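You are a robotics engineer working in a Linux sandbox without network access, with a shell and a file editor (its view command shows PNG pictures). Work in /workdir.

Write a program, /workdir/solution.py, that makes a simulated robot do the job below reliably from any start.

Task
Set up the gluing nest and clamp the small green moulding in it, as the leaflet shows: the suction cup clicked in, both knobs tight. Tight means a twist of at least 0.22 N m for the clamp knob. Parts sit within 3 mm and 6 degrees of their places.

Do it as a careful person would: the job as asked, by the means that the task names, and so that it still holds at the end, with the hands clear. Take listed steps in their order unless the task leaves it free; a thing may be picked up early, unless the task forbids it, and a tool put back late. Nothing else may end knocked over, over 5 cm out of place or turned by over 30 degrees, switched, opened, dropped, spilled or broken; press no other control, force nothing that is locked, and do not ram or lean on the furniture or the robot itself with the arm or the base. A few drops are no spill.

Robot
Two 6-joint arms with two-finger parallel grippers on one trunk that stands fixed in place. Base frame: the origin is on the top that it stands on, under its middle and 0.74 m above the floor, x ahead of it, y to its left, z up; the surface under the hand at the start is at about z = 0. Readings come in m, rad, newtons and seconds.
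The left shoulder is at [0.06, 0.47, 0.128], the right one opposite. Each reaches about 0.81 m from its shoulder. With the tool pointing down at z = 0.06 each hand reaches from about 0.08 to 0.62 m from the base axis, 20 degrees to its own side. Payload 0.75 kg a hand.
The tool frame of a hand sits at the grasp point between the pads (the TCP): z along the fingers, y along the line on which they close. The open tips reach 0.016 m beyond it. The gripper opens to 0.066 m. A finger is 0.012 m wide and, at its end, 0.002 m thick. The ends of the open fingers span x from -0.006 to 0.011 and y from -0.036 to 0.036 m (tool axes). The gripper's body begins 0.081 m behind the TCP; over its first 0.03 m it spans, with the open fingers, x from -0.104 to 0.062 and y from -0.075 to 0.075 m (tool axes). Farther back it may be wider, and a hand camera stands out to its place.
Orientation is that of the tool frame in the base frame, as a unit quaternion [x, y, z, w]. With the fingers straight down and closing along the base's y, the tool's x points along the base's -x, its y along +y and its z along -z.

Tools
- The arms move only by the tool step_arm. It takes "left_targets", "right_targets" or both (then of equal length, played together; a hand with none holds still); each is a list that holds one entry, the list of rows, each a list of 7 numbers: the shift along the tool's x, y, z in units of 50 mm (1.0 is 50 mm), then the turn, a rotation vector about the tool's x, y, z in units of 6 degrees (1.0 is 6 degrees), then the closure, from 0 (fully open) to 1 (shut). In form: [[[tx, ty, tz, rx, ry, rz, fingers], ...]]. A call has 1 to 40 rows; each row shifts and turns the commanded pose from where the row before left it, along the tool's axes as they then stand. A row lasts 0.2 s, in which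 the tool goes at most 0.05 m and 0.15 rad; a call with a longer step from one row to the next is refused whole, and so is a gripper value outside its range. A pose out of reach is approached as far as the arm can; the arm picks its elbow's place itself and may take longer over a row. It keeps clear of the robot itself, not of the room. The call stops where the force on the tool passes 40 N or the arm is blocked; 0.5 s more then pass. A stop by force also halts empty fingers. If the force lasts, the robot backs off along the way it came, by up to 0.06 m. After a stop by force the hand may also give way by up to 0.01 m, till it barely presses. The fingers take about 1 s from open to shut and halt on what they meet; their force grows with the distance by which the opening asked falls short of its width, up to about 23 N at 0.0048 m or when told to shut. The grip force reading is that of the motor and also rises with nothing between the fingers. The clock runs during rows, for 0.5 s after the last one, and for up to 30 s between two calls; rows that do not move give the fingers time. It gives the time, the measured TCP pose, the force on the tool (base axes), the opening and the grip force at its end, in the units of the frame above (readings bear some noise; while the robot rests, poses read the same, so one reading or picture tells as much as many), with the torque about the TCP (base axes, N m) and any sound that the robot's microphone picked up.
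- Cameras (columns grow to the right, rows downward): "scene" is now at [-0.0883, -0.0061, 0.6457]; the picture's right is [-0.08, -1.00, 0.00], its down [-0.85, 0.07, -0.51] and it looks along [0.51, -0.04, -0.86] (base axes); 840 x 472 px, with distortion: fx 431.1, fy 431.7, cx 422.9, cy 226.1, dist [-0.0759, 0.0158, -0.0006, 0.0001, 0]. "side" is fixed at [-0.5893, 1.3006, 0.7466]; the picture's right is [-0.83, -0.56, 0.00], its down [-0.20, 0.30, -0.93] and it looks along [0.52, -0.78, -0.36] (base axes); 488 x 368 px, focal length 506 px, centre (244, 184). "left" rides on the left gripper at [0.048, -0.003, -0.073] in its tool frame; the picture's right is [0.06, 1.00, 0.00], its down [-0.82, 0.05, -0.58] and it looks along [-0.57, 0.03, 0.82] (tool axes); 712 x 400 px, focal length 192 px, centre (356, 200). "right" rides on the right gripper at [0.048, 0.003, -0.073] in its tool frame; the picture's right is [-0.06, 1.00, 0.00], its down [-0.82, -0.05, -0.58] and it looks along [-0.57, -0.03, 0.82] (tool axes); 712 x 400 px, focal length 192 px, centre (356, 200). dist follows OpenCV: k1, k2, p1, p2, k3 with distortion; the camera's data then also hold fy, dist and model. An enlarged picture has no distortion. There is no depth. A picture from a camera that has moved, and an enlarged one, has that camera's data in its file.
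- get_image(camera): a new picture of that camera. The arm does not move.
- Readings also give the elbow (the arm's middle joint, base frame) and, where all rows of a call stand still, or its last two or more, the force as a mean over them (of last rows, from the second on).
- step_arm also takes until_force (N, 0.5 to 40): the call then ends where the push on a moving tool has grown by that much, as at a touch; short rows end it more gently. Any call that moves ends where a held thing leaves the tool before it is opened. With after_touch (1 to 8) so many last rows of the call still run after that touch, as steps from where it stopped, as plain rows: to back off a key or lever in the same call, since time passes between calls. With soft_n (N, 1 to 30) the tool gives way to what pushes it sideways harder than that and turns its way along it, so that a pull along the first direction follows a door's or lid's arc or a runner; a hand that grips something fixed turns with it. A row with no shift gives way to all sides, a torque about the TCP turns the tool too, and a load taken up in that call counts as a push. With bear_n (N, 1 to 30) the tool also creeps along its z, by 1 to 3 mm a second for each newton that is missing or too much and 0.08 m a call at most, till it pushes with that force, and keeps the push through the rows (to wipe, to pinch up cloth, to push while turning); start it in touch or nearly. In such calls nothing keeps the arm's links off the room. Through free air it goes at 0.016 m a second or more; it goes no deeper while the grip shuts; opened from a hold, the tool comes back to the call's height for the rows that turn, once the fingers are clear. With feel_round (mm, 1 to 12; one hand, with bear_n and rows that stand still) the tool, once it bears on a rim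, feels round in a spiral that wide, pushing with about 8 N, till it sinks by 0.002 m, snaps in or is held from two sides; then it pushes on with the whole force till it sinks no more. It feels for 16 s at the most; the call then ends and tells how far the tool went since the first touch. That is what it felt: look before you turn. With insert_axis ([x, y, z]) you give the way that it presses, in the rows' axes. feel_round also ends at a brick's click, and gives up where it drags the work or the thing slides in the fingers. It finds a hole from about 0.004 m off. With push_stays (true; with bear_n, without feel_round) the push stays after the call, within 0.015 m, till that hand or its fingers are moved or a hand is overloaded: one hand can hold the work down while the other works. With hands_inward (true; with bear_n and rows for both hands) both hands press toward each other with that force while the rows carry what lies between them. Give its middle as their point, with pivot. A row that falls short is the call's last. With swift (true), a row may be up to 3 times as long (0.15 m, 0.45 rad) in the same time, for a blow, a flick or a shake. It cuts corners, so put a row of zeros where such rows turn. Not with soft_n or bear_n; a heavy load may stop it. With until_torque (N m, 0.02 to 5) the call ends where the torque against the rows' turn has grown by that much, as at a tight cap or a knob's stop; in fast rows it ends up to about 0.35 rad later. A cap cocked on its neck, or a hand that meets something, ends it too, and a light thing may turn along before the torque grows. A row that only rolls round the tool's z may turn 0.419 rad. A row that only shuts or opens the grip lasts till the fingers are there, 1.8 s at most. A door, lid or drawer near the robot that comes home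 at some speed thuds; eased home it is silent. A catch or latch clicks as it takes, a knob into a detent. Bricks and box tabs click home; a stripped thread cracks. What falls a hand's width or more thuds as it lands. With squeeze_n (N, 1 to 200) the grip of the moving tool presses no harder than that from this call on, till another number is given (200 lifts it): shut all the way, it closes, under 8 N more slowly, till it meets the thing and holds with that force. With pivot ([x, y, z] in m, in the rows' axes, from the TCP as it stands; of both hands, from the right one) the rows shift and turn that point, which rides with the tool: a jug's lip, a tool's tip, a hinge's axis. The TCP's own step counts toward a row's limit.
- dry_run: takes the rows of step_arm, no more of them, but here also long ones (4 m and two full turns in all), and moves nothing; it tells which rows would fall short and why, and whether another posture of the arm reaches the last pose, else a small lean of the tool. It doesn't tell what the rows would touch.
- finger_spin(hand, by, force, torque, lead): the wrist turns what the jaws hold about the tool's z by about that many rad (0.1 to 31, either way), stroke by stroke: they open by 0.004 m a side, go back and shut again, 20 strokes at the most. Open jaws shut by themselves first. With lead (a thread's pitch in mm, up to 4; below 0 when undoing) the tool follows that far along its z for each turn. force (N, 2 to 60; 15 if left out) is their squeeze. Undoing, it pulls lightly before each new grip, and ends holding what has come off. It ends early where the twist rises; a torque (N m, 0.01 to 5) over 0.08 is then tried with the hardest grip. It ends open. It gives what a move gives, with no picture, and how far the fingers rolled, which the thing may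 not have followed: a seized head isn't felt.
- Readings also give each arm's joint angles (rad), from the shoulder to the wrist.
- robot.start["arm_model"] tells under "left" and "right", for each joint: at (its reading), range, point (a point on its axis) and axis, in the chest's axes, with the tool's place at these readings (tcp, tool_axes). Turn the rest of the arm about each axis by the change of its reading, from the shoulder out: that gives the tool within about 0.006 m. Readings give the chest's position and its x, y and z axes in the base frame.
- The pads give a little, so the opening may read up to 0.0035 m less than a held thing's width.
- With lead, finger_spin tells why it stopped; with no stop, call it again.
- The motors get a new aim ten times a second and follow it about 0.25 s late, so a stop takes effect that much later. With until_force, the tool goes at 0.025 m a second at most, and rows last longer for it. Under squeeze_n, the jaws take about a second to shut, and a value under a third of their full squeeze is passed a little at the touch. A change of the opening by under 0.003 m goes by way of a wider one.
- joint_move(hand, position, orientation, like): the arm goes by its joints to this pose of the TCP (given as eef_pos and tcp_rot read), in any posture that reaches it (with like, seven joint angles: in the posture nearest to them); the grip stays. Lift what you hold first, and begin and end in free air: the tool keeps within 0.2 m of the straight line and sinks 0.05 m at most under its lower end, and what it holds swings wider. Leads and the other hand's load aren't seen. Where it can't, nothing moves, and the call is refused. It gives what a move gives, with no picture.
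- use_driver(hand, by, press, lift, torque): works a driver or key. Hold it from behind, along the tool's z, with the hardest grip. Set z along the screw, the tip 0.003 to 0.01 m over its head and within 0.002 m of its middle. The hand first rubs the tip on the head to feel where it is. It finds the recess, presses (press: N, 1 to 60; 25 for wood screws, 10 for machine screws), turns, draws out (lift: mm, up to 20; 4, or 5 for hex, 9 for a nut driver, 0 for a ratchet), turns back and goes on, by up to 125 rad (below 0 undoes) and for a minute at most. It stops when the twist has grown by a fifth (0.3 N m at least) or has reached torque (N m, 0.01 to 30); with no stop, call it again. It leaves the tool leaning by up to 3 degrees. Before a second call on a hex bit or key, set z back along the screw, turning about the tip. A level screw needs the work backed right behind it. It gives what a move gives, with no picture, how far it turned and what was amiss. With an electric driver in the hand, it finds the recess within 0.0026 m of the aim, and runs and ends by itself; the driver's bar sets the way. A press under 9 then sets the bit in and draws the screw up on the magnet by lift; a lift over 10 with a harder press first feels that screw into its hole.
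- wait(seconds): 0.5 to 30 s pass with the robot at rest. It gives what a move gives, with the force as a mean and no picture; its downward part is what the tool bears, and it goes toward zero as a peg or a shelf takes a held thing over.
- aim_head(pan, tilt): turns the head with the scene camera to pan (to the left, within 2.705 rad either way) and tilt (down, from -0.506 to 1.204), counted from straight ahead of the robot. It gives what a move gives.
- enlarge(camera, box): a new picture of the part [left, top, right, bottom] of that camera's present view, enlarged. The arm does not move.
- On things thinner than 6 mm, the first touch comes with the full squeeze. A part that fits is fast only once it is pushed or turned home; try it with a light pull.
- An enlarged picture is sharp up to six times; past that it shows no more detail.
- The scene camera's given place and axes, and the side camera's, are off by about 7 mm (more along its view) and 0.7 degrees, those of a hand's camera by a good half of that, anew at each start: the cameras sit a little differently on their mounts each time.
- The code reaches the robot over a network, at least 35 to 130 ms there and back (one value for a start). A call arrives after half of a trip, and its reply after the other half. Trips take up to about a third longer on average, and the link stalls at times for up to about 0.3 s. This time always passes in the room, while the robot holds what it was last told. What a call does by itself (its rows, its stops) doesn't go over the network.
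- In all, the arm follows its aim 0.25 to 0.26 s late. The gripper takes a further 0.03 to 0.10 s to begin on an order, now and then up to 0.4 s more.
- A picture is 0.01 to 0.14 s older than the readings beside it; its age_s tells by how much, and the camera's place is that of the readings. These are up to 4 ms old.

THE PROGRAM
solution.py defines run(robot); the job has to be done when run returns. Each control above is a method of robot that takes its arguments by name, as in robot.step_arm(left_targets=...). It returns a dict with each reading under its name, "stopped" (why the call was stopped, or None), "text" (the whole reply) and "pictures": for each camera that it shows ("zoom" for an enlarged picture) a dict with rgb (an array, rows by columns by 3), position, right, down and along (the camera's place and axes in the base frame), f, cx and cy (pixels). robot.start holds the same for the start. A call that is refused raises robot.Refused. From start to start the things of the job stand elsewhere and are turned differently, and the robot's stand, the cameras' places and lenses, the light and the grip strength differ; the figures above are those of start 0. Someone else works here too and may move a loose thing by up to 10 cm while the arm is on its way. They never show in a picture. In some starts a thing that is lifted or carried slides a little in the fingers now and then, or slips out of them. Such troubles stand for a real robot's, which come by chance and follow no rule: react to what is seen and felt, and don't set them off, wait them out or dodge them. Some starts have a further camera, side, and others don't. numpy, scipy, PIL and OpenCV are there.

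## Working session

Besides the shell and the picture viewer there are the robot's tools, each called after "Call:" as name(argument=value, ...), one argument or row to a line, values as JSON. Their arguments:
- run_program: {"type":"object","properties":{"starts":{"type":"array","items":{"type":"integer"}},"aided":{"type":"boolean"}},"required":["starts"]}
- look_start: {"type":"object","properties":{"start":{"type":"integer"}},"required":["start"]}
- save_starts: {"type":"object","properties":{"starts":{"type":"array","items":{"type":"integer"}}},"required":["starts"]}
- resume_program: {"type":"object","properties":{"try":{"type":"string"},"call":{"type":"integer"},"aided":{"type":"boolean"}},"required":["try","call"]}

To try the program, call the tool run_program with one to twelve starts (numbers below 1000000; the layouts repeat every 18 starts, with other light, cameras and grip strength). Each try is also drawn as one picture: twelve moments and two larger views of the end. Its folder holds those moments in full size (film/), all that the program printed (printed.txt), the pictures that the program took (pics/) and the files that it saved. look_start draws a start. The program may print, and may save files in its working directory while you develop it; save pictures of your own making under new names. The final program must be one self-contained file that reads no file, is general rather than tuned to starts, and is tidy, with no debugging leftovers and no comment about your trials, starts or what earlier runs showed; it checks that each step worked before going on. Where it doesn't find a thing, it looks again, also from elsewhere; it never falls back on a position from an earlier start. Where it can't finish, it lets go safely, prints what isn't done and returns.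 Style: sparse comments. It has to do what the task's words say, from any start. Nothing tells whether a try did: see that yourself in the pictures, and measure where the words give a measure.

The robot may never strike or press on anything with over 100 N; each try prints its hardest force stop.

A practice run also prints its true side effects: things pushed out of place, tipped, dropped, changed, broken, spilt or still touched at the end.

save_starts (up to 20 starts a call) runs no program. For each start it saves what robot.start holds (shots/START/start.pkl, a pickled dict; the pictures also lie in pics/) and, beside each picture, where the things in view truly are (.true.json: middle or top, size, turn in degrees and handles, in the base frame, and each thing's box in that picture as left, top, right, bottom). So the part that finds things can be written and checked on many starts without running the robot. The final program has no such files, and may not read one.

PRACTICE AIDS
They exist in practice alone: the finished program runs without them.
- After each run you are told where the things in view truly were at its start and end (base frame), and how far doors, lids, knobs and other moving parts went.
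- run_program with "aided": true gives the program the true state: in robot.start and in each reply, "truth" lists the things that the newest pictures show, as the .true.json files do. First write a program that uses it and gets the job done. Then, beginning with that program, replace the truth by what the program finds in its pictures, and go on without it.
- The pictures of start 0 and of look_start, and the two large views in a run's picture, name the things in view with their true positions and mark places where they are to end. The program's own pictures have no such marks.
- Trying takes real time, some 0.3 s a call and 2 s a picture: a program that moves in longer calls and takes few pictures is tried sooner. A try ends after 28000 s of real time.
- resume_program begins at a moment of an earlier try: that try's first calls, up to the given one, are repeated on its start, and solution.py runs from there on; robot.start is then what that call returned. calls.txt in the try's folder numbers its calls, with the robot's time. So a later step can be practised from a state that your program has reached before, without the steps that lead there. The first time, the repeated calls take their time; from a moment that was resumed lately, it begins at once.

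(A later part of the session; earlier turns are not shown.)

```bash
cd /workdir && cat src/f_parts.py src/g_plan.py
```

```text
class Kind:
    """A sort of part: its shape, the turns that map it on itself, how it can rest and where it can be gripped."""

    def __init__(self, name, shape, grips, entry, is_round=True, flips=(), lying=()):
        self.name, self.shape, self.is_round, self.entry = name, shape, is_round, entry * MM
        self.height = shape.points[:, 2].max()
        self.centre = np.array([0, 0, self.height / 2])
        self.inner = shape.middle + 0.7 * (shape.points - shape.middle)
        self.twins = [np.eye(4)] + [frame(R, self.centre - R @ self.centre) for R in flips]
        self.rests = [frame(R, [0, 0, -(shape.points @ R[2]).min()]) for R in (np.eye(3), *lying)]
        self.grasps = []
        for point, turn, width, cost in grips:
            for roll, tilt in itertools.product([0] if is_round else [0, np.pi], np.arange(-170, 181, 10) * DEG):
                R = rot_z(turn * DEG + roll) @ DOWN @ rot_y(tilt)
                grasp = Grasp(frame(R, np.array(point) * MM - R @ PINCH), width * MM, cost)
                if min(gap(f, T, shape, np.eye(4)) for f, T in fingers_at(grasp.pose, grasp.width)) > -0.9 * MM:
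                    self.grasps.append(grasp)

    def variants(self, T):
        """All poses that put the part where T does."""
        turns = np.arange(0, 360, 15) * DEG if self.is_round else [0]
        if self.is_round and abs(T[2, 2]) < 0.95:
            level = np.arctan2(T[2, 1], T[2, 0])
            turns = [level + k * np.pi + d * DEG for k in (0, 1) for d in (0, -12, 12)]
        return np.array([T @ frame(rot_z(a)) @ twin for a in turns for twin in self.twins])

    def nearest(self, T, like):
        """The pose that puts the part where T does and is turned the most as `like` is."""
        poses = [T @ twin for twin in self.twins]
        if self.is_round:
            turns = [P[:3, :3].T @ like[:3, :3] for P in poses]
            poses = [P @ frame(rot_z(np.arctan2(R[1, 0] - R[0, 1], R[0, 0] + R[1, 1]))) for P, R in zip(poses, turns)]
        return max(poses, key=lambda P: np.trace(P[:3, :3].T @ like[:3, :3]))

    def apart(self, A, B):
        """Distance and angle between two poses of the part."""
        A = self.nearest(A, B)
        return norm(apply(A, self.centre) - apply(B, self.centre)), norm(untwist(inv(A) @ B)[3:])

    def sits(self, T, goal):
        shift, turn = self.apart(T, goal)
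        return shift < (0.012 if self is KNOB else 0.003) and turn < 6 * DEG


class Grasp:
    def __init__(self, pose, width, cost):
        self.pose, self.width, self.cost = pose, width, cost


class Part:
    def __init__(self, kind, pose):
        self.kind, self.pose, self.seat, self.fast = kind, pose, None, kind not in (CUP, KNOB)

    @property
    def centre(self):
        return apply(self.pose, self.kind.centre)

    @property
    def body(self):
        return self.kind.shape, self.pose


def fingers_at(T, opening):
    return [(FINGERS[side], T @ frame(p=[0, side * opening / 2, 0])) for side in (1, -1)]


def gap(a, A, b, B, reach=0.03):
    """The room between the shapes a and b at the poses A and B, up to `reach`."""
    if norm(apply(A, a.middle) - apply(B, b.middle)) > a.radius + b.radius + reach:
        return reach
    rel, least = inv(B) @ A, reach
    for points, solid in ((apply(rel, a.points), b), (apply(inv(rel), b.points), a)):
        points = points[((points > solid.low - reach) & (points < solid.high + reach)).all(1)]
        if len(points):
            least = min(least, solid.distance(points).min())
    return least


HALF_TURNS = rot_x(np.pi), rot_y(np.pi), rot_z(np.pi)
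CUP = Kind('suction cup', cup_shape(), [((0, 0, 31), 0, 26, 0)], 0, lying=[rot_y(80.2 * DEG), rot_y(np.pi)])
BLOCK = Kind('rest block', block_shape(), [((0, 0, 20), 0, 16, 0), ((0, 0, 20), 90, 40, 0.2)], 12, False, HALF_TURNS,
             [rot_x(np.pi / 2), rot_y(np.pi / 2)])
PIN = Kind('nest pin', pin_shape(), [((0, 0, 32), 0, 14.3, 0), ((0, 0, 40), 0, 14.3, 0.3)], 0, lying=[rot_y(99.4 * DEG)])
MOULDING = Kind('moulding', moulding_shape(), [((0, 0, 11), a, 18, 0) for a in range(0, 180, 15)], 42.5, False)
SPACER = Kind('spacer', spacer_shape(), [((0, 0, 23), 0, 20, 0)], 65.7, True, HALF_TURNS[1:2], [rot_y(np.pi / 2)])
STRAP = Kind('strap', strap_shape(), [((3, 0, 6), 0, 22, 0), ((3, 0, 9), 0, 22, 0.8)], 65.7, False, HALF_TURNS[:1], [rot_x(np.pi / 2)])
WASHER = Kind('washer', washer_shape(), [((0, 0, 3), 0, 24, 0), ((0, 0, 4.2), 0, 24, 0.5)], 65.7, True, HALF_TURNS[1:2])
KNOB = Kind('knob', knob_shape(), [((-2.8, 0, 14), 0, 35, 0)], 65.7, lying=[rot_y(np.pi), rot_y(np.pi / 2)])


def seat(x, y, z, turn=0):
    return frame(rot_z(turn * DEG), np.array([x, y, z]) * MM)


# The leaflet's steps: a kind and its seats on the plate.
STEPS = [(CUP, [seat(0, 0, -12)]),
         (BLOCK, [seat(0, 48, 0), seat(0, -48, 0)]),
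         (PIN, [seat(42, -45, -15), seat(-42, -45, -15), seat(-42, 45, -15)]),
         (MOULDING, [seat(0, 0, 32)]),
         (SPACER, [seat(0, 90, 0), seat(0, -90, 0)]),
         (STRAP, [seat(0, 90, 35, -90), seat(0, -90, 35, 90)]),
         (WASHER, [seat(0, 90, 47), seat(0, -90, 47)]),
         (KNOB, [seat(0, 90, 52), seat(0, -90, 52)])]


FOREARM_SHAPE = Shape().lathe(0, 0, [(38, -30), (38, 330)], 25).finish()
TRUNK = [(POST, np.eye(4)), (ARM_BASE, seat(60, 470, 0)), (ARM_BASE, seat(60, -470, 0))]
TAKE_RISE, GIVE_RISE = 0.05, 0.016
HARDEST, STOPOVER = 14.0, 5.0


class Room:
    """What stands where, and ways through it."""

    def __init__(self, plate, rack, holder, leaflet, table):
        self.plate, self.holder, self.table = plate, holder, table
        self.parts, self.phantoms, self.failures = [], [], []
        far_edge = apply(inv(plate), table)[:, 0].max()
        self.stands = [(PLATE, plate), (RACK, rack), (HOLDER, holder)]
        self.furniture = [(LEAFLET, leaflet), (WALL, plate @ frame(p=[far_edge, 0, -PLATE_TOP]))]

    def bodies(self, without=None):
        return self.stands + self.furniture + TRUNK + self.blockers(without)

    def lacks(self, kind):
        return len(dict(STEPS)[kind]) - sum(part.kind is kind for part in self.parts)

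    def add(self, kind, T):
        """Notes a part that was seen, unless it is one too many or the place is taken."""
        inner = apply(T, kind.inner)
        taken = any((shape.distance(apply(inv(P), inner)) < 0).mean() > 0.25 for shape, P in self.bodies())
        if self.lacks(kind) and not taken:
            self.parts.append(Part(kind, T))

    def is_on_plate(self, part):
        return (np.abs(apply(inv(self.plate), part.centre)[:2]) < PLATE.high[:2]).all()

    def decks(self):
        """The things that a part may rest on, with the heights of their tops."""
        flat = self.stands + [part.body for part in self.parts if part.kind is MOULDING]
        return [(shape, T, apply(T, shape.skin[0])[:, 2].max()) for shape, T in flat]

    def spots(self, view, uv, height):
        """Where the middle of a part may be that is seen at a pixel and lies so high over its support."""
        def depth(shape, T, z, p):
            return -shape.distance(apply(inv(T), [[p[0], p[1], z - MM]]))[0]

        low = view.ground(uv, height)[0]
        spots = [low] * all(depth(shape, T, z, low) < 0 or shape is not PLATE for shape, T, z in self.decks())
        for shape, T, z in self.decks():
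            p = view.ground(uv, z + height)[0]
            spots += [p] * int(depth(shape, T, z, p) > -4 * MM)
        return spots or [low]

    def blockers(self, without=None):
        return [part.body for part in self.parts if part is not without]

    def clearance(self, bodies, without=None, reach=0.03):
        others = self.bodies(without)
        centres = np.array([apply(T, shape.middle) for shape, T in others])
        radii = np.array([shape.radius for shape, _ in others])
        least = reach
        for shape, T in bodies:
            for k in np.flatnonzero(norm(centres - apply(T, shape.middle), axis=1) < radii + shape.radius + least):
                least = min(least, gap(shape, T, *others[k], max(least, 0)))
        return least

    def arm_clearance(self, arm, q, reach=0.03):
        elbow, wrist, _ = arm.links(q)
        axis = (wrist - elbow) / FOREARM
        fore = frame(rotv(np.cross(UP, axis) * angle(UP, axis) / norm(axis[:2])), elbow)
        palm = arm.true_pose(q)
        return min(self.clearance([(PALM, palm), (FOREARM_SHAPE, fore)], reach=reach), lowest(PALM, palm))

    def room_cost(self, arm, T, rise, width, part):
        """The cost of the hand's tightness on its way down to T, and how far the jaws may open there."""
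        floor = min(lowest(*finger) for finger in fingers_at(T, width))
        if floor < -2.5 * MM:
            return np.inf, None
        palm = min(self.arm_clearance(arm, arm.joints_for(raised(T, h)), 0.02) for h in (0, rise))
        best = np.inf, None
        for spare, cost in ((0.016, 0), (0.009, 0.4), (0.005, 1.5)) * int(palm > 0.006):
            opening = min(width + spare, FULL_OPENING)
            fingers = fingers_at(T, opening) + fingers_at(T, width) + fingers_at(raised(T, 0.015), opening)
            free = self.clearance(fingers, part, 0.008)
            if free > -2.5 * MM:
                cost += 2 * (1 - free / 0.008) ** 2 + 2 * (1 - palm / 0.02) ** 2
                best = min(best, (cost + 2.5 * max(1 - free / MM, 0) + 2.5 * max(0.5 - floor / MM, 0), opening))
            if best[0] < 0.4:
                break
        return best

    def best_pose(self, arm, part, grasp, poses, rise, limit=HARDEST):
        """Of some poses of the part, the one at which a grasp works best: its cost, the pose and the jaws' opening."""
        hands = poses @ grasp.pose
        best, costs = (limit, None, None), pose_costs(arm, hands, rise)
        for T in self.failures:
            costs += 0.7 * (norm(hands[:, :3, 3] - T[:3, 3], axis=1) < 0.015) * ((hands[:, :3, :3] * T[:3, :3]).sum((1, 2)) > 2.6)
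        for k in np.argsort(costs):
            if costs[k] >= best[0] - 0.05:
                break
            extra, opening = self.room_cost(arm, hands[k], rise, grasp.width, part)
            if costs[k] + extra < best[0]:
                best = costs[k] + extra, poses[k], opening
        return best

    def plan(self, arms, part, start, goal, rise, limit=HARDEST, plumb=False):
        """The best way to take the part at `start` and set it down at `goal` in one grasp."""
        kind, best = part.kind, None
        starts, goals = kind.variants(start), kind.variants(goal)
        grasps = [grasp for grasp in kind.grasps if not plumb or grasp.pose[2, 2] < -0.999]
        held = np.array([grasp.pose for grasp in grasps])[:, None]
        options = []
        for arm in arms:
            takes, gives = pose_costs(arm, starts @ held, TAKE_RISE).min(1), pose_costs(arm, goals @ held, rise).min(1)
            options += [(grasp.cost + take + give, give, arm, grasp) for grasp, take, give in zip(grasps, takes, gives)]
        for bound, give, arm, grasp in sorted(options, key=lambda option: option[0]):
            if bound >= limit - 0.05:
                break
            take, taken, opening = self.best_pose(arm, part, grasp, starts, TAKE_RISE, limit - give - grasp.cost)
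            if taken is not None:
                give, given, _ = self.best_pose(arm, part, grasp, goals, rise, limit - take - grasp.cost)
                if given is not None:
                    limit = grasp.cost + take + give
                    best = Plan(limit, arm, part, grasp, taken, opening, goal)
        return best

    def free_spots(self, arms, part):
        """Clear places on the table: one handy for each arm, and two that both reach."""
        spots = np.array(list(itertools.product(np.arange(0.06, 0.5, 0.02), np.arange(-0.4, 0.41, 0.02), [0.01])))
        room = np.min([shape.distance(apply(inv(T), spots)) for shape, T in self.bodies(part)], 0) - part.kind.shape.radius
        reach = np.array([norm(spots[:, :2] - arm.shoulder[:2], axis=1) for arm in arms])
        tight = np.where(room > 0.012, np.maximum(0.07 - room, 0), np.inf) + 0.3 * np.maximum(0.2 - norm(spots, axis=1), 0)
        shared = tight + np.maximum(reach.max(0) - 0.5, 0)
        chosen = [(tight + 0.3 * np.abs(r - 0.33)).argmin() for r in reach] + [shared.argmin()]
        chosen.append((shared + (norm(spots - spots[chosen[-1]], axis=1) < 0.1)).argmin())
        return spots[chosen] * [1, 1, 0]

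    def stopovers(self, arms, part):
        """Poses in which the part can be left on the table."""
        kind = part.kind
        for spot, rest in itertools.product(self.free_spots(arms, part), kind.rests):
            for a in [0] if kind.is_round and abs(rest[2, 2]) > 0.95 else np.arange(0, 360, 30) * DEG:
                yield frame(rot_z(a), spot) @ shifted(rest, -apply(rest, kind.centre) * [1, 1, 0])

    def next_move(self, arms, parts, goal, rise):
        """The move that best brings one of the parts to its seat: straight there, or to the table for a new grasp."""
        kind = parts[0].kind
        plans = [self.plan(arms, part, part.pose, goal, rise, plumb=kind is KNOB) for part in parts]
        best = min(filter(None, plans), key=lambda plan: plan.cost, default=None)
        limit = best.cost - STOPOVER if best else 2 * HARDEST
        for part in parts if limit > 0 else []:
            for T in self.stopovers(arms, part):
                shaky = 4 * (kind in (PIN, CUP) and T[2, 2] > 0.95)
                first = self.plan(arms, part, part.pose, T, GIVE_RISE, min(limit - shaky, HARDEST))
                second = first and self.plan(arms, part, T, goal, rise, min(limit - shaky - first.cost, HARDEST), kind is KNOB)
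                if second:
                    best, limit = first, first.cost + second.cost + shaky
        for part in parts if best is None else []:
            plans = [self.plan(arms, part, part.pose, T, GIVE_RISE) for T in self.stopovers(arms, part)]
            best = best or min(filter(None, plans), key=lambda plan: plan.cost - 20 * plan.goal[2, 2], default=None)
        return best

    def route(self, arm, goal, load=None):
        """Joint angles along a free way to the pose `goal`."""
        ends = [arm.q, arm.joints_for(goal)]
        if (ends[1] < JOINT_LOW - 0.05).any() or (ends[1] > JOINT_HIGH + 0.05).any():
            raise Trouble('out of the %s arm\'s reach' % arm.name)
        part, held = load or (None, None)

        def room_at(q):
            T = arm.true_pose(q)
            bodies = fingers_at(T, max(arm.width, (1 - arm.closure) * FULL_OPENING))
            bodies += [(part.kind.shape, T @ held)] if part else []
            return min(self.clearance(bodies, part, 0.02), self.arm_clearance(arm, q, 0.02), *(lowest(*b) for b in bodies))

        def detour(q, rise, draw, swing=0.0):
            T = raised(arm.true_pose(q), rise)
            out = T[:3, 3] - T[:3, 2] * HAND - arm.shoulder
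            span = norm(out[:2])
            radius = min(max(span - draw, min(span, 0.22)), np.sqrt(max(0.585 ** 2 - out[2] ** 2, 0.01)))
            q = arm.joints_for(shifted(T, np.r_[out[:2], 0] * (radius / span - 1)))
            q[0] += swing
            if draw > 0.2:
                q[3:5] = 0, np.pi - q[1] - q[2]
            return np.clip(q, JOINT_LOW, JOINT_HIGH)

        def length(a, b):
            return max(norm(arm.forward(a)[:3, 3] - arm.forward(b)[:3, 3]) / 0.035, np.abs(b - a).max() / 0.13)

        def is_free(a, b, growth):
            along = np.linspace(a, b, int(1.6 * length(a, b)) + 2)[1:]
            for q in along[np.argsort(np.arange(len(along)) % 4, kind='stable')[::-1]]:
                needed = min(0.019, *(room + growth * norm(arm.true_pose(q)[:3, 3] - p) for room, p in tight))
                if room_at(q) < needed:
                    return False
            return True

        def explore(growth):
            queue, came = [(0, 0, 0, None)], {}
            while queue and 1 not in came:
                _, cost, k, parent = heapq.heappop(queue)
                if k not in came and (parent is None or is_free(nodes[parent], nodes[k], growth)):
                    came[k] = parent
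                    for j in set(range(len(nodes))) - set(came):
                        total = cost + length(nodes[k], nodes[j]) + 1
                        heapq.heappush(queue, (total + length(nodes[j], nodes[1]), total, j, k))
            return came

        tight = [(room_at(q) - 2.5 * MM, arm.true_pose(q)[:3, 3]) for q in ends]
        stages = [*itertools.product((0.04, 0.11, 0), (0.06, 0.15, 0)), (-0.012, 0.09), (0.1, 0.25), (0.2, 0.25),
                  (0.02, 0.04, 0.2), (0.02, 0.04, -0.2)]
        nodes = ends + [detour(q, *stage) for q in ends for stage in stages if any(stage)]
        came = next((came for came in map(explore, (0.15, 0.02)) if 1 in came), None)
        if came is None:
            raise Trouble('there is no free way for the %s arm' % arm.name)
        path, k = [], 1
        while k:
            a, b = nodes[came[k]], nodes[k]
            path, k = [*np.linspace(a, b, int(length(a, b)) + 2)[1:], b] + path, came[k]
        return path


class Plan:
    def __init__(self, cost, arm, part, grasp, start, opening, goal):
        self.cost, self.arm, self.part, self.grasp = cost, arm, part, grasp
        self.start, self.opening, self.goal = start, opening, goal


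def pose_costs(arm, T, rise):
    """How awkward it is for the arm to come down to each of the poses from `rise` above, the room aside."""
    down, lean = -T[..., 2, 2], np.abs(T[..., 2, 1])
    cost = np.where((down > 0.42) & (lean < 0.25), (np.arccos(down.clip(-1, 1)) / (32 * DEG)) ** 2 + 8 * lean, np.inf)
    for height in (0, rise):
        q = arm.joints_for(frame(p=[0, 0, height]) @ T)
        spare = np.minimum(q - JOINT_LOW, JOINT_HIGH - q)
        cost = cost + np.where(spare > 0, 6 * np.maximum(0.3 - spare, 0) ** 2, np.inf).sum(-1) + 0.01 * q[..., 5] ** 2
    return cost


def lowest(shape, T):
    return (shape.points @ T[2, :3]).min() + T[2, 3]
```

```bash
cd /workdir && cat src/h_find.py; cat dev/mk.sh dev/devlog.py
```

```text
# Finding things: colours give the spots, the edges of a closer picture give the pose.

CELL = 2 * MM
CELLS = np.stack(np.meshgrid(np.arange(-0.04, 0.85, CELL), np.arange(-0.75, 0.75, CELL), 0.0, indexing='ij'), -1)[:, :, 0]
SURE, LIKELY = 0.72, 0.5


class Chart:
    """A view laid flat on the table, with its colours as they differ from the table's."""

    def __init__(self, view, table_cells):
        Q = apply(inv(view.pose), CELLS)
        self.view, self.uv = view, view.project(Q)
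        self.seen = view.within(self.uv) & (Q[..., 2] > 0.02)
        t = np.log(view.sample(cv2.GaussianBlur(view.rgb.astype(np.float32), (0, 0), 0.6), self.uv) + 6)
        sample = t[table_cells & self.seen]
        d = sample - np.median(sample, 0)
        unlike = np.abs(d - d[:, 1:2]).max(1)
        t -= np.median(sample[unlike <= np.median(unlike)], 0)
        self.red, self.light, self.blue = t[..., 0] - t[..., 1], t[..., 1], t[..., 2] - t[..., 1]

    def free_of(self, bodies, margin=2 * MM):
        mask = np.ones(self.view.size[::-1], np.uint8)
        for shape, T in bodies:
            self.view.blot(mask, shape, T, margin)
        return self.view.sample(mask, self.uv) > 0

    def box(self, mask, depth, width):
        """The middle of the patch of that size that stands out best."""
        size = np.array([width, depth]) / CELL
        inner, outer = (cv2.blur(np.float32(mask & self.seen), tuple(s.astype(int))) for s in (size, size + 24))
        part = size.prod() / (size + 24).prod()
        score = inner - (outer - inner * part) / (1 - part)
        return CELLS[np.unravel_index(score.argmax(), score.shape)].copy()

    def tinted(self, kind):
        red, light, blue = self.red, self.light, self.blue
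        grey = (red > 0.08) & (red < 0.5) & (np.abs(blue) < 0.35)
        return {MOULDING: (light > 0.25) & (red < 0.06) & (blue < -0.04), KNOB: (red > 0.8) & (blue > -0.35),
                STRAP: (red > 0.62) & (blue < -0.35), CUP: (red < -0.22) & (blue > 0.3),
                SPACER: (red > 0.05) & (red < 0.7) & (blue < -0.45), BLOCK: grey & (light > 0.15),
                PIN: grey, WASHER: grey & (light < -0.55)}[kind]

    def matches(self, kind, T):
        """Whether a part at T would have its colour in the picture."""
        i, j = ((self.view.ground(self.view.pixel(apply(T, kind.inner)), 0) - CELLS[0, 0])[:, :2] / CELL).astype(int).T
        return self.tinted(kind)[i.clip(0, CELLS.shape[0] - 1), j.clip(0, CELLS.shape[1] - 1)].mean() > 0.2

    def odd(self):
        """Cells that are lighter or darker than their surroundings."""
        level = np.uint8(np.clip(self.light * 60 + 150, 0, 255))
        return np.abs(level - np.int16(cv2.medianBlur(level, 31))) > 12


def cells_in(polygon):
    corners = np.int32((np.asarray(polygon)[:, :2] - CELLS[0, 0, :2]) / CELL)[:, ::-1]
    return cv2.fillConvexPoly(np.zeros(CELLS.shape[:2], np.uint8), corners.copy(), 1) > 0


def levelled(T, z):
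    return frame(rot_z(np.arctan2(T[1, 0], T[0, 0])), [T[0, 3], T[1, 3], z])


def find_room(head):
    """Finds the plate, which fixes the head's true place, then the rest of the furniture."""
    ahead = cells_in([(0.05, -0.35), (0.5, -0.35), (0.5, 0.35), (0.05, 0.35)])
    view = head.look()
    chart = Chart(view, ahead)

    def fitted(name, shape, spot, height, origin, radius, cov, least):
        guess = frame(p=np.r_[view.ground(view.pixel(spot), height)[0, :2], origin])
        fit = locate(head.look(guess[:3, 3], radius), shape, guess, cov, rounds=3)
        say('room', name, fit.share, fit.count, fit.pose[:3, 3] * 1e3, guess[:3, 3] * 1e3)  #dev
        if fit.share < least:
            raise Trouble('the %s was not found' % name)
        return fit.pose

    spot = chart.box((chart.red > 0.08) & (np.abs(chart.light) < 0.35), 0.18, 0.28)
    seen = fitted('plate', PLATE, spot, 0.012, PLATE_TOP, 0.12, spread(10, [0.8, 0.8, 2]), 0.55)
    plate = levelled(seen, PLATE_TOP)
    view.pose = head.viewpoint = plate @ inv(seen) @ head.viewpoint
    chart = Chart(view, ahead)
    green = (np.abs(chart.red) < 0.08) & (np.abs(chart.blue) < 0.15) & (chart.light < 0.25) & chart.seen
    _, labels, stats, _ = cv2.connectedComponentsWithStats(cv2.morphologyEx(np.uint8(green), cv2.MORPH_OPEN, np.ones((9, 9))))
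    points = apply(inv(plate), CELLS[labels == 1 + stats[1:, 4].argmax()])
    (x0, y0), (x1, y1) = np.percentile(points[:, :2], [0.1, 99.9], axis=0)
    table = apply(plate, [(x, y, -PLATE_TOP) for x, y in ((x0, y0), (x1, y0), (x1, y1), (x0, y1))])
    on_table, flat = cells_in(table), spread([10, 10, 1], [0.3, 0.3, 2])
    dark = (chart.red > 0.08) & (chart.light < -0.3) & on_table & chart.free_of(TRUNK, 0.025)
    rack = fitted('rack', RACK, chart.box(dark, 0.06, 0.22), 0.01, 0, 0.08, flat, 0.5)
    dark &= chart.free_of([(RACK, rack)], 6 * MM)
    holder = fitted('washer holder', HOLDER, chart.box(dark, 0.05, 0.106), 0.008, 0, 0.06, flat, 0.45)
    paper = np.uint8((chart.red > 0.08) & (chart.light > 0.25) & on_table)
    _, labels, stats, _ = cv2.connectedComponentsWithStats(cv2.morphologyEx(paper, cv2.MORPH_CLOSE, np.ones((5, 5))))
    card = CELLS[labels == 1 + stats[1:, 4].argmax()]
    foot = np.percentile(card[:, 0], 3)
    middle = np.percentile(card[np.abs(card[:, 0] - foot - 0.02) < 0.02, 1], [3, 97]).mean()
    leaflet = fitted('leaflet', LEAFLET, np.array([foot, middle, 0]), 0, 0, 0.2, flat, 0.4)
    return Room(plate, rack, holder, leaflet, table)


def fit_part(view, kind, T, blockers, mm, leaning=False, turn=12):
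    """Fits a part near T: on the same support, or else leaning on something."""
    if kind.is_round and abs(T[2, 2]) > 0.95 and kind is not KNOB:
        turn = 0.01
    tilt, rise = (18, 4) if leaning else (0.6, 0.6)
    cov = spread_at(T, frame(p=apply(T, kind.centre)), [mm, mm, rise], [tilt, tilt, turn])
    return locate(view, kind.shape, T, cov, blockers)


def guesses(room, kind, view, uv):
    """Groups of poses in which a part may rest that is seen at a pixel."""
    for T in (room.plate @ place for place in dict(STEPS)[kind]):
        if norm(view.pixel(apply(T, kind.centre)) - uv) < view.f * kind.shape.radius / norm(T[:3, 3] - view.pose[:3, 3]):
            yield [raised(T, height * MM) for height in ((0, 3, 6, 8) if kind is KNOB else (0,))]
    for rest in kind.rests:
        turns = [0] if kind.is_round and abs(rest[2, 2]) > 0.95 else np.arange(0, 360, 24) * DEG
        middle = apply(rest, kind.shape.middle)
        for spot in room.spots(view, uv, middle[2]):
            yield [frame(rot_z(a), spot) @ shifted(rest, -middle) for a in turns]


def identify(room, view, kind, groups, blockers, mm, part=None):
    """The best fit from groups of guesses, the likeliest group first."""
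    fits = []
    for group in groups:
        fits += [fit_part(view, kind, T, blockers, mm) for T in group]
        fits.sort(key=Fit.merit, reverse=True)
        fits += [fit_part(view, kind, fit.pose, blockers, mm * k) for fit in fits[:2] for k in (1, 0.4)]
        fits.sort(key=Fit.merit, reverse=True)
        if fits[0].merit() > SURE:
            return fits[0]
    leaning = max((fit_part(view, kind, fit.pose, blockers, 3, True) for fit in fits[:2] * 2), key=Fit.merit)
    propped = room.clearance([(kind.shape, leaning.pose)], part) < 3 * MM
    return leaning if propped and leaning.merit() > fits[0].merit() + 0.08 else fits[0]


def find_parts(room, eye):
    """Looks for the parts whose place is not known, and adds those that it finds to the room."""
    chart = Chart(eye.look(), cells_in(room.table))
    ground = cells_in(room.table) & chart.seen & chart.free_of(room.furniture + eye.blockers(), 4 * MM) & chart.free_of(TRUNK, 0.025)
    bare = chart.free_of(room.stands, 3 * MM)
    for kind in (MOULDING, KNOB, STRAP, CUP, SPACER, BLOCK, PIN, WASHER):
        if kind is WASHER and room.lacks(kind):
            search_holder(room, eye)
        if not room.lacks(kind):
            continue
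        mask = chart.tinted(kind) * np.where(bare, 1, 0.4 * chart.odd() if kind in (PIN, WASHER) else 0.6) * ground
        doubtful = []
        for _ in range(room.lacks(kind) + 5):
            free = chart.free_of(room.blockers() + [(kind.shape, fit.pose) for fit in doubtful], 3 * MM)
            density = cv2.GaussianBlur(np.float32(mask * free), (0, 0), 0.35 * kind.shape.radius / CELL)
            cell = np.unravel_index(density.argmax(), density.shape)
            if density[cell] < (0.25 if len(doubtful) >= room.lacks(kind) else 0.08) or not room.lacks(kind):
                break
            view = eye.look(chart.view.ground(chart.uv[cell], 0.02)[0], kind.shape.radius + 0.02)
            fit = identify(room, view, kind, guesses(room, kind, chart.view, chart.uv[cell]),
                           room.bodies() + eye.blockers(), 0.3 * kind.shape.radius / MM)
            say('seed', kind.name, CELLS[cell][:2] * 1e3, float(density[cell]), fit.share, fit.count, fit.pose[2, 2:] * [1, 1e3])  #dev
            merit = fit.merit() * chart.matches(kind, fit.pose)
            if merit > SURE:
                room.add(kind, fit.pose)
            elif merit > LIKELY and not any(old.kind is kind and kind.apart(old.pose, fit.pose)[0] < 0.01 for old in room.phantoms):
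                doubtful.append(fit)
            mask[norm(CELLS - CELLS[cell], axis=2) < 0.7 * kind.shape.radius] = 0
        for fit in sorted(doubtful, key=Fit.merit, reverse=True):
            room.add(kind, fit.pose)


def search_holder(room, eye):
    """Washers hardly differ in colour from their holder, so all of it is searched."""
    def vacant(T):
        return all(norm((part.centre - T[:3, 3])[:2]) > 0.02 for part in room.parts)

    view = eye.look(apply(room.holder, [0, 0, 0.02]), 0.05)
    pegs = [seat(0, y, 24) for y in (-25, 25)]
    deck = [seat(x, y, 12) for y in (-44, -10, 10, 44) for x in (-8, 8)]
    leaning = [P @ frame(rot_z(a)) @ frame(rot_y(0.55), [0.017, 0, -0.006]) for P in pegs for a in np.arange(8) * np.pi / 4]
    for groups, mm in (([pegs[:1]], 1), ([pegs[1:]], 1), ([deck, leaning], 6), ([deck, leaning], 6)):
        groups = [[room.holder @ T for T in group if vacant(room.holder @ T)] for group in groups]
        if room.lacks(WASHER) and all(groups):
            fit = identify(room, view, WASHER, groups, room.blockers() + eye.blockers(), mm)
            say('holder', mm, fit.share, fit.count, (inv(room.holder) @ fit.pose)[:3, 3] * 1e3, fit.pose[2, 2])  #dev
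            if fit.merit() > LIKELY and vacant(fit.pose):
                room.add(WASHER, fit.pose)
#!/bin/bash
# mk.sh extra files...: development build
cd /workdir; cat src/[a-y]_*.py dev/devlog.py "$@" > solution.py; python3 -m py_compile solution.py

import pickle, time, traceback
LOG = []
CLOCK = [0.0, 0, 0]
def note(tag, *a, **k):
    LOG.append(dict(tag=tag, a=a, t=CLOCK[0], call=CLOCK[1], pic=CLOCK[2], **{n: (v.copy() if isinstance(v, np.ndarray) else v) for n, v in k.items()}))
def say(*a):
    s = '%6.1f c%d p%d ' % tuple(CLOCK) + ' '.join(np.array2string(np.asarray(x), precision=2, suppress_small=True) if isinstance(x, (np.ndarray, tuple)) else '%.2f' % x if isinstance(x, float) else str(x) for x in a)
    with open('say.txt', 'a') as f: f.write(s + '\n')
def dump():
    pickle.dump(LOG, open('log.pkl', 'wb'))
class Spy:
    def __init__(s, robot):
        s._r = robot; s.start = robot.start; s.Refused = robot.Refused; s.truth = {}
    def __getattr__(s, name):
        def f(**kw):
            r = getattr(s._r, name)(**kw); CLOCK[1] += 1
            if 'clock' in r: CLOCK[0] = r['clock']
            if r.get('pictures'): CLOCK[2] += 1
            note('call', name, kw=kw, r={k: v for k, v in r.items() if k != 'pictures'})
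            odd = [l for l in r.get('text', '').split('\n') if not l.startswith(('clock', 'left_', 'right_', 'chest', 'head pan', 'left joints', 'right joints', 'taken', 'stops so far')) and 'times; it has' not in l and 'hardest press' not in l]
            if odd: say('   TEXT', name, ' | '.join(odd)[:400])
            return r
        return f
```

```bash
cd /workdir && cat src/i_job.py
```

```text
KNOB_TWIST, KNOB_SWING, KNOB_PITCH, KNOB_RUN = 0.37, 2.7, 1.25 * MM, 8 * MM


def park_pose(arm):
    return frame(DOWN, [0.25, 0.5 * arm.side, 0.25])


class Job:
    def __init__(self, robot):
        self.robot, self.head, self.room = robot, Head(robot), None
        self.arms = [Arm(robot, 'left'), Arm(robot, 'right')]
        self.busy = self.load = self.grip = self.last_seen = self.trouble = None

    def attempt(self, step, *arguments):
        try:
            step(*arguments)
            return True
        except (Trouble, self.robot.Refused) as trouble:
            say('TROUBLE', step.__name__, trouble)  #dev
            self.trouble = Trouble(str(trouble))
            return False

    # Getting to know the room and the arms

    def survey(self):
        def look_round(pan, tilt):
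            self.head.aim(pan, tilt)
            self.room = find_room(self.head)

        for arm in self.arms:
            arm.jump(park_pose(arm))
        if not any(self.attempt(look_round, *aim) for aim in ((0, 1.05), (0.08, 0.97), (-0.08, 1.12), (0, 1.02))):
            raise self.trouble
        find_parts(self.room, self.head)
        for arm in self.arms:
            self.calibrate(arm)
        self.hunt([kind for kind, _ in STEPS])

    def is_roomy(self, arm, T):
        return pose_costs(arm, T, 0) < 4 and self.room.arm_clearance(arm, arm.joints_for(T)) > 0.025

    def calibrate(self, arm):
        """Looks at the plate from where the hand's true place is the least sure."""
        plate, poses = self.room.plate, []
        for _ in range(600):
            p = apply(plate, [RNG.uniform(-0.12, 0.04), arm.side * RNG.uniform(-0.08, 0.18), RNG.uniform(0.11, 0.15)])
            to = plate[:3, 3] - p
            turn, tilt, lean = RNG.uniform(-1, 1, 3) * [1.2, 0.5, 0.2]
            T = frame(rot_z(np.arctan2(to[1], to[0]) + turn) @ DOWN @ rot_y(tilt) @ rot_x(lean), p)
            x, y, z = apply(inv(arm.camera_pose(arm.joints_for(T))), plate[:3, 3])
            if len(poses) < 25 and abs(x) < 0.9 * z and abs(y) < 0.55 * z and self.is_roomy(arm, T):
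                poses.append(T)
        while not (arm.tip_fit or arm.learn_fingertips()) or len(arm.sightings) < 4:
            if not poses:
                raise Trouble('the %s hand\'s camera could not be calibrated' % arm.name)
            poses.sort(key=arm.doubt)
            if self.attempt(self.travel, arm, poses.pop()):
                arm.learn_plate(plate, self.room.blockers())

    def lookout(self, spot):
        """Brings a hand's camera to where it sees a spot, and looks for parts from there."""
        options = []
        for arm, turn, back in itertools.product(self.arms, np.arange(0, 360, 20) * DEG, (0.04, 0.1, 0.16, 0.22)):
            T = frame(rot_z(turn) @ DOWN, np.r_[spot[:2], 0.13] - rot_z(turn)[:, 0] * back)
            options.append((pose_costs(arm, T, 0) + 6 * back + RNG.uniform(0, 0.8) + 0.3 * (arm is not self.busy), arm, T))
        for _, arm, T in sorted(options, key=lambda option: option[0]):
            eye = arm.camera_pose(arm.joints_for(T))[:3, 3]
            hidden = any(shape.hides(apply(inv(P), [spot]), apply(inv(P), eye))[0] for shape, P in self.room.furniture + TRUNK)
            if not hidden and self.is_roomy(arm, T):
                self.travel(arm, T)
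                return find_parts(self.room, arm)

    def hunt(self, kinds):
        """Looks for lacking parts: where one was last seen, with the head, then all over the table."""
        room, near = self.room, self.last_seen
        spots = [*apply(room.furniture[0][1], [(0.1, 0.26, 0.02), (0.1, -0.26, 0.02)]),
                 *apply(room.plate, [(x, y, 0) for x in (0.15, -0.06) for y in (0.28, 0, -0.28)])]
        if near is not None:
            spots = [near * [1, 1, 0] + [0, 0, 0.03], None, *sorted(spots, key=lambda spot: norm(spot - near))]
        for spot in spots:
            if not any(map(room.lacks, kinds)):
                break
            say('HUNT', [kind.name for kind in kinds if room.lacks(kind)], spot)  #dev
            if spot is not None:
                self.attempt(self.lookout, spot)
            elif self.attempt(self.park):
                find_parts(room, self.head)

    # Moving about

    def travel(self, arm, T):
        if self.busy is not arm:
            self.park()
        self.busy = arm
        if arm.adrift:
            arm.jump(raised(arm.pose, 0.008))
        arm.run(self.room.route(arm, T, self.load), rest=2)

    def park(self):
        if self.busy:
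            self.travel(self.busy, park_pose(self.busy))
            self.busy = None

    def hand_clearance(self, arm, height):
        """The room round the fingers and their load, were they so much higher."""
        T, (part, held) = raised(arm.pose, height), self.load or (None, None)
        bodies = fingers_at(T, arm.width) + ([(part.kind.shape, T @ held)] if part else [])
        return min(self.room.clearance(bodies, part), *(lowest(*body) for body in bodies))

    def rise(self, arm, height):
        """Lifts the hand by so much, and farther till it and its load are clear."""
        start = arm.pose
        while height < 0.09 and self.hand_clearance(arm, height) < 8 * MM:
            if self.room.arm_clearance(arm, arm.joints_for(raised(start, height + 0.01))) < 4 * MM:
                break
            height += 0.01
        if height > 0.015:
            arm.glide(raised(start, 0.012), 4 * MM, rest=0)
        if height > 0:
            arm.glide(raised(start, height), rest=2)

    # Taking

    def lose(self, part, why):
        self.room.parts.remove(part)
        self.load, self.last_seen = None, part.centre
        raise Trouble('the %s %s' % (part.kind.name, why))

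    def sight(self, arm, part):
        """Finds a part anew with the hand's camera."""
        room, kind = self.room, part.kind
        view = arm.look(part.centre, kind.shape.radius + 0.015)
        groups = itertools.chain([[part.pose] * 2], guesses(room, kind, view, view.pixel(part.centre)))
        fit = identify(room, view, kind, groups, room.stands + room.blockers(part) + arm.blockers(), 4, part)
        say('  sight', kind.name, fit.share, fit.count, np.array(kind.apart(fit.pose, part.pose)) * [1e3, 57.3], 'z', fit.pose[2, 3] * 1e3, fit.pose[2, 2])  #dev
        note('fit', 'sight', kind.name, cam=view.pose, prior=part.pose, fit=fit.pose)  #dev
        if fit.merit() < LIKELY:
            room.phantoms.append(part)
            self.lose(part, 'is not where it was')
        part.pose = kind.nearest(fit.pose, part.pose)

    def reach(self, plan):
        """Comes down on a part and shuts the jaws."""
        room, arm, part, grasp = self.room, plan.arm, plan.part, plan.grasp
        arm.closure = 1 - plan.opening / FULL_OPENING
        self.travel(arm, raised(plan.start @ grasp.pose, TAKE_RISE))
        part.pose = plan.start
        self.sight(arm, part)
        T, (shift, turn) = part.pose @ grasp.pose, part.kind.apart(part.pose, plan.start)
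        opening = room.room_cost(arm, T, TAKE_RISE, grasp.width, part)[1]
        if shift > 0.012 or turn > 15 * DEG or opening is None:
            raise Trouble('the %s lies otherwise than planned' % part.kind.name)
        arm.closure = 1 - opening / FULL_OPENING
        arm.glide(raised(T, 0.03))
        arm.sink(T, side=MM)
        arm.jaws(0, 5)
        say('  width', arm.width * 1e3, 'of', grasp.width * 1e3, 'miss', np.array(arm.miss(T)) * 1e3)  #dev

    def take(self, plan):
        arm, part = plan.arm, plan.part
        self.reach(plan)
        held = inv(arm.pose) @ part.pose
        held[1, 3] -= apply(held @ plan.grasp.pose, PINCH)[1]
        self.load, self.grip = (part, held), plan.grasp.width
        self.rise(arm, 0.04)
        self.examine(arm)

    def examine(self, arm):
        """Checks that the load is still held, and measures how."""
        part, held = self.load
        kind, pinch = part.kind, arm.pose @ frame(p=PINCH)
        T = part.pose = arm.pose @ held
        if arm.width < 0.004:
            self.lose(part, 'is not in the hand')
        view = arm.look(part.centre, kind.shape.radius + 0.012)
        for mm, deg in (([2, 0.7, 2], [1.5, 5, 3]), ([5, 1, 5], [3, 14, 6]), ([8, 2, 8], [8, 30, 15])):
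            cov = spread_at(T, pinch, mm, deg) + spread(0, [0, 0, 11 * (kind is KNOB)])
            fit = locate(view, kind.shape, T, cov, arm.blockers() + self.room.stands[:1], rounds=2)
            say('  in hand', fit.share, fit.count, untwist(inv(pinch) @ kind.nearest(fit.pose, T) @ inv(T) @ pinch) * [1e3, 1e3, 1e3, 57, 57, 57], 'w', arm.width * 1e3)  #dev
            note('fit', 'inhand', kind.name, cam=view.pose, prior=T, fit=fit.pose)  #dev
            if fit.share > 0.62 and fit.count > 18:
                part.pose = kind.nearest(fit.pose, T)
                self.load = part, inv(arm.pose) @ part.pose
                return
        raise Trouble('the %s sits badly in the hand' % kind.name)

    # Setting down

    def best_turn(self, arm, goal, rise):
        part, held = self.load
        return self.room.best_pose(arm, part, Grasp(inv(held), self.grip, 0), part.kind.variants(goal), rise, 2 * HARDEST)

    def bring(self, arm, goal, entry):
        """Carries the load to over a goal. Returns the opening for letting go there."""
        _, goal, opening = self.best_turn(arm, goal, entry + GIVE_RISE)
        if goal is None:
            raise Trouble('the %s cannot be set down as it is held' % self.load[0].kind.name)
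        self.travel(arm, raised(goal @ inv(self.load[1]), entry + GIVE_RISE))
        return opening

    def let_go(self, arm, opening):
        arm.jaws(opening, 4)
        self.load = None
        self.rise(arm, 0.045)

    def set_down(self, arm, goal):
        opening = self.bring(arm, goal, 0)
        self.examine(arm)
        part, held = self.load
        part.pose = part.kind.nearest(goal, part.pose)
        T, point = part.pose @ inv(held), apply(held, part.kind.centre)
        arm.sink(raised(T, 3 * MM), point, 2 * MM)
        arm.glide(raised(T, -MM), 2 * MM, point, free=False)
        self.let_go(arm, opening)

    def put_aside(self, arm):
        self.rise(arm, 0)
        stopovers = self.room.stopovers(self.arms, self.load[0])
        self.set_down(arm, min(stopovers, key=lambda T: self.best_turn(arm, T, GIVE_RISE)[0]))

    def put_here(self, arm):
        """Lowers the load onto whatever is under it."""
        part = self.load[0]
        depth = next(depth for depth in np.arange(0, 0.6, 0.002) if self.hand_clearance(arm, -depth) < MM)
        self.attempt(arm.glide, raised(arm.pose, -depth), 5 * MM)
        part.pose = arm.pose @ self.load[1]
        self.let_go(arm, arm.width + 0.016)

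    def recover(self):
        """Frees the working hand after a trouble."""
        for step in (self.put_aside, self.put_here):
            if self.load:
                self.attempt(step, self.busy)
        if self.busy:
            if 0.004 < self.busy.width and self.busy.closure == 1:
                self.busy.jaws(self.busy.width + 0.01, 4)
            self.attempt(self.rise, self.busy, 0)

    # Fitting

    def insert(self, arm, goal, entry):
        """Lowers the load onto its seat, which it first meets `entry` above. Returns the opening for letting go."""
        room, part = self.room, self.load[0]
        kind = part.kind
        heights = [KNOB_RUN] if kind is KNOB else [entry - 8 * MM] + [4 * MM] * int(entry > 0.016) + [-MM]
        for _ in range(4):
            opening = self.bring(arm, goal, entry)
            arm.learn_plate(room.plate, room.blockers(part) + [(kind.shape, arm.pose @ self.load[1])])
            self.examine(arm)
            goal, held = kind.nearest(goal, part.pose), self.load[1]
            T, foot = goal @ inv(held), held[:3, 3]
            arm.sink(raised(T, entry + 3.5 * MM), foot)
            for height in heights:
                arm.glide(raised(T, height), (4 if 0 < height < entry - 0.016 else 2) * MM, foot, free=False)
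                say('  want', height * 1e3, 'is', (apply(arm.pose, foot) - apply(T, foot)) * 1e3, 'ang', untwist(arm.pose @ inv(T))[3:] / DEG, 'F', arm.push)  #dev
                if arm.miss(T, foot)[1] > height + 4.5 * MM:
                    break
            else:
                self.examine(arm)
                shift, turn = kind.apart(part.pose, raised(goal, max(height, 0)))
                say('  placed', shift * 1e3, turn / DEG)  #dev
                if shift < 3 * MM and turn < 6 * DEG:
                    return opening
            say('  BLOCKED')  #dev
            room.failures.append(T)
            arm.glide(raised(T, entry + GIVE_RISE), 5 * MM, foot, rest=2)
            self.examine(arm)
        raise Trouble('the %s does not go onto its seat' % kind.name)

    def click_in(self, arm, cup, limit):
        """Presses down ever harder till the cup snaps."""
        for _ in range(12):
            if 'snap' in arm.sounds or arm.push > limit:
                break
            arm.send([arm.inverse(raised(arm.forward(arm.command), -3 * MM))], 2)
            say('  press', arm.push, arm.sounds)  #dev
        arm.send([arm.q + arm.lead(arm.q, arm.slack)], 2)
        cup.fast = 'snap' in arm.sounds

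    def press_cup(self, plan):
        arm, cup, R = plan.arm, plan.part, (plan.start @ plan.grasp.pose)[:3, :3]
        T = frame(R, apply(cup.pose, [0, 0, CUP.height]) - R @ PINCH)
        arm.closure, arm.sounds = 1.0, ''
        self.travel(arm, raised(T, 0.03))
        arm.sink(raised(T, 8 * MM))
        arm.glide(T, 2 * MM, free=False)
        self.click_in(arm, cup, 28)
        self.let_go(arm, 0.04)

    def knob_height(self, arm, knob, goal):
        view, prior = arm.look(knob.centre, 0.04), raised(goal, 3 * MM)
        fit = locate(view, KNOB.shape, prior, spread([1, 1, 4], [1.5, 1.5, 11]), arm.blockers(), rounds=3)
        say('  knob', fit.share, fit.count, (fit.pose[:3, 3] - goal[:3, 3]) * 1e3, fit.pose[2, 2])  #dev
        note('fit', 'knob', 'knob', cam=view.pose, prior=prior, fit=fit.pose)  #dev
        if fit.merit() < 0.4:
            self.lose(knob, 'is not seen on its stud')
        return fit.pose[2, 3] - goal[2, 3]

    def regrip(self, arm, knob, roll):
        """Opens, rolls back and comes back over the knob's axis."""
        arm.jaws(0.046)
        arm.roll(roll - arm.q[5])
        T = frame(rot_z(np.arctan2(-arm.pose[1, 0], -arm.pose[0, 0])) @ DOWN, apply(knob.pose, [0, 0, 0.026]))
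        off, height = arm.miss(T)
        say('  regrip', off * 1e3, height * 1e3, arm.twist)  #dev
        if off > 1.5 * MM or abs(height) > 2.5 * MM:
            arm.glide(T, 3 * MM)

    def screw_down(self, arm, knob, goal):
        """Turns the gripped knob stroke by stroke till it bears, then tightens it."""
        self.load, height, idle = None, max(knob.pose[2, 3] - goal[2, 3], 0), [0.03]
        for _ in range(18):
            if arm.width < 0.028:
                self.lose(knob, 'is not in the hand')
            start = arm.q[5]
            bears = arm.roll(KNOB_SWING - start, until_torque=0.12)
            say('  stroke', arm.q[5] - start, arm.twist, 'w', arm.width * 1e3, bears)  #dev
            idle += [] if bears else [arm.twist]
            height = max(height - KNOB_PITCH * (arm.q[5] - start) / (2 * np.pi), 0)
            knob.pose = raised(goal, height)
            self.regrip(arm, knob, -1.0 if bears else -KNOB_SWING)
            if bears:
                height = self.knob_height(arm, knob, goal)
            arm.jaws(0)
            if bears and height < 2 * MM:
                return self.tighten(arm, knob, np.clip(np.median(idle), 0, 0.12) + KNOB_TWIST)
            if bears:
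                arm.roll(-1.5, until_torque=0.4)
        raise Trouble('the knob does not run down its stud')

    def tighten(self, arm, knob, twist):
        for _ in range(25):
            if arm.roll(np.clip(twist - arm.twist, 0.05, 0.2), rest=3) or arm.q[5] > KNOB_SWING:
                break
            say('  tighten', arm.q[5], arm.twist, 'of', twist)  #dev
            if arm.twist > twist:
                knob.fast = True
                break

    def advance(self, kind, place):
        """Does the next thing toward filling a seat."""
        room = self.room
        goal, entry = room.plate @ place, kind.entry - place[2, 3]
        self.hunt([kind])
        loose = [part for part in room.parts if part.kind is kind and part.seat is None]
        if not loose:
            raise Trouble('no %s was found' % kind.name)
        part = next((part for part in loose if kind.sits(part.pose, goal)), None)
        if part and part.fast:
            part.pose, part.seat = kind.nearest(goal, part.pose), place
            return
        strays = [part for part in loose if room.is_on_plate(part)]
        plan = room.next_move(self.arms, [part] if part else strays or loose, goal, entry + GIVE_RISE)
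        if plan is None or part and plan.goal is not goal:
            raise Trouble('no grasp was found for the %s' % kind.name)
        say('PLAN', kind.name, plan.arm.name, plan.cost, 'from', plan.part.centre * 1e3, 'direct' if plan.goal is goal else plan.goal[:3, 3] * 1e3, 'tilt', np.degrees(np.arccos(-(plan.start @ plan.grasp.pose)[2, 2].clip(-1, 1))), 'open', plan.opening * 1e3)  #dev
        try:
            (self.fasten if part else self.move)(plan, goal, entry)
        except Trouble:
            room.failures.append(plan.start @ plan.grasp.pose)
            raise

    def move(self, plan, goal, entry):
        arm, part = plan.arm, plan.part
        self.take(plan)
        if plan.goal is not goal:
            return self.set_down(arm, plan.goal)
        arm.sounds = ''
        opening = self.insert(arm, goal, entry)
        if part.kind is CUP:
            self.click_in(arm, part, 18)
        if part.kind is KNOB:
            self.screw_down(arm, part, goal)
        part.pose = part.kind.nearest(goal, part.pose)
        self.let_go(arm, opening)
        self.sight(arm, part)

    def fasten(self, plan, goal, entry):
        """Makes a cup or a knob fast that already sits on its seat."""
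        if plan.part.kind is CUP:
            self.press_cup(plan)
        else:
            self.reach(plan)
            self.screw_down(plan.arm, plan.part, goal)
            self.let_go(plan.arm, 0.05)
        self.sight(plan.arm, plan.part)

    def fill(self, kind, place):
        for _ in range(12):
            if not self.attempt(self.advance, kind, place):
                self.recover()
            if any(part.seat is place for part in self.room.parts):
                return
        raise self.trouble or Trouble('the %s does not stay on its seat' % kind.name)


def run(robot):
    robot = Spy(robot)  #dev
    job = Job(robot)
    left = [(kind, place) for kind, places in STEPS for place in places]
    try:
        job.survey()
        while left:
            job.fill(*left[0])
            left.pop(0)
    except (Trouble, robot.Refused) as trouble:
        print('Stopped: %s. Not fitted: %s.' % (trouble, ', '.join(kind.name for kind, _ in left)))
    except Exception:  #dev
        say(traceback.format_exc()); print(traceback.format_exc()[-400:])  #dev
    job.attempt(job.park)
    dump()  #dev
```

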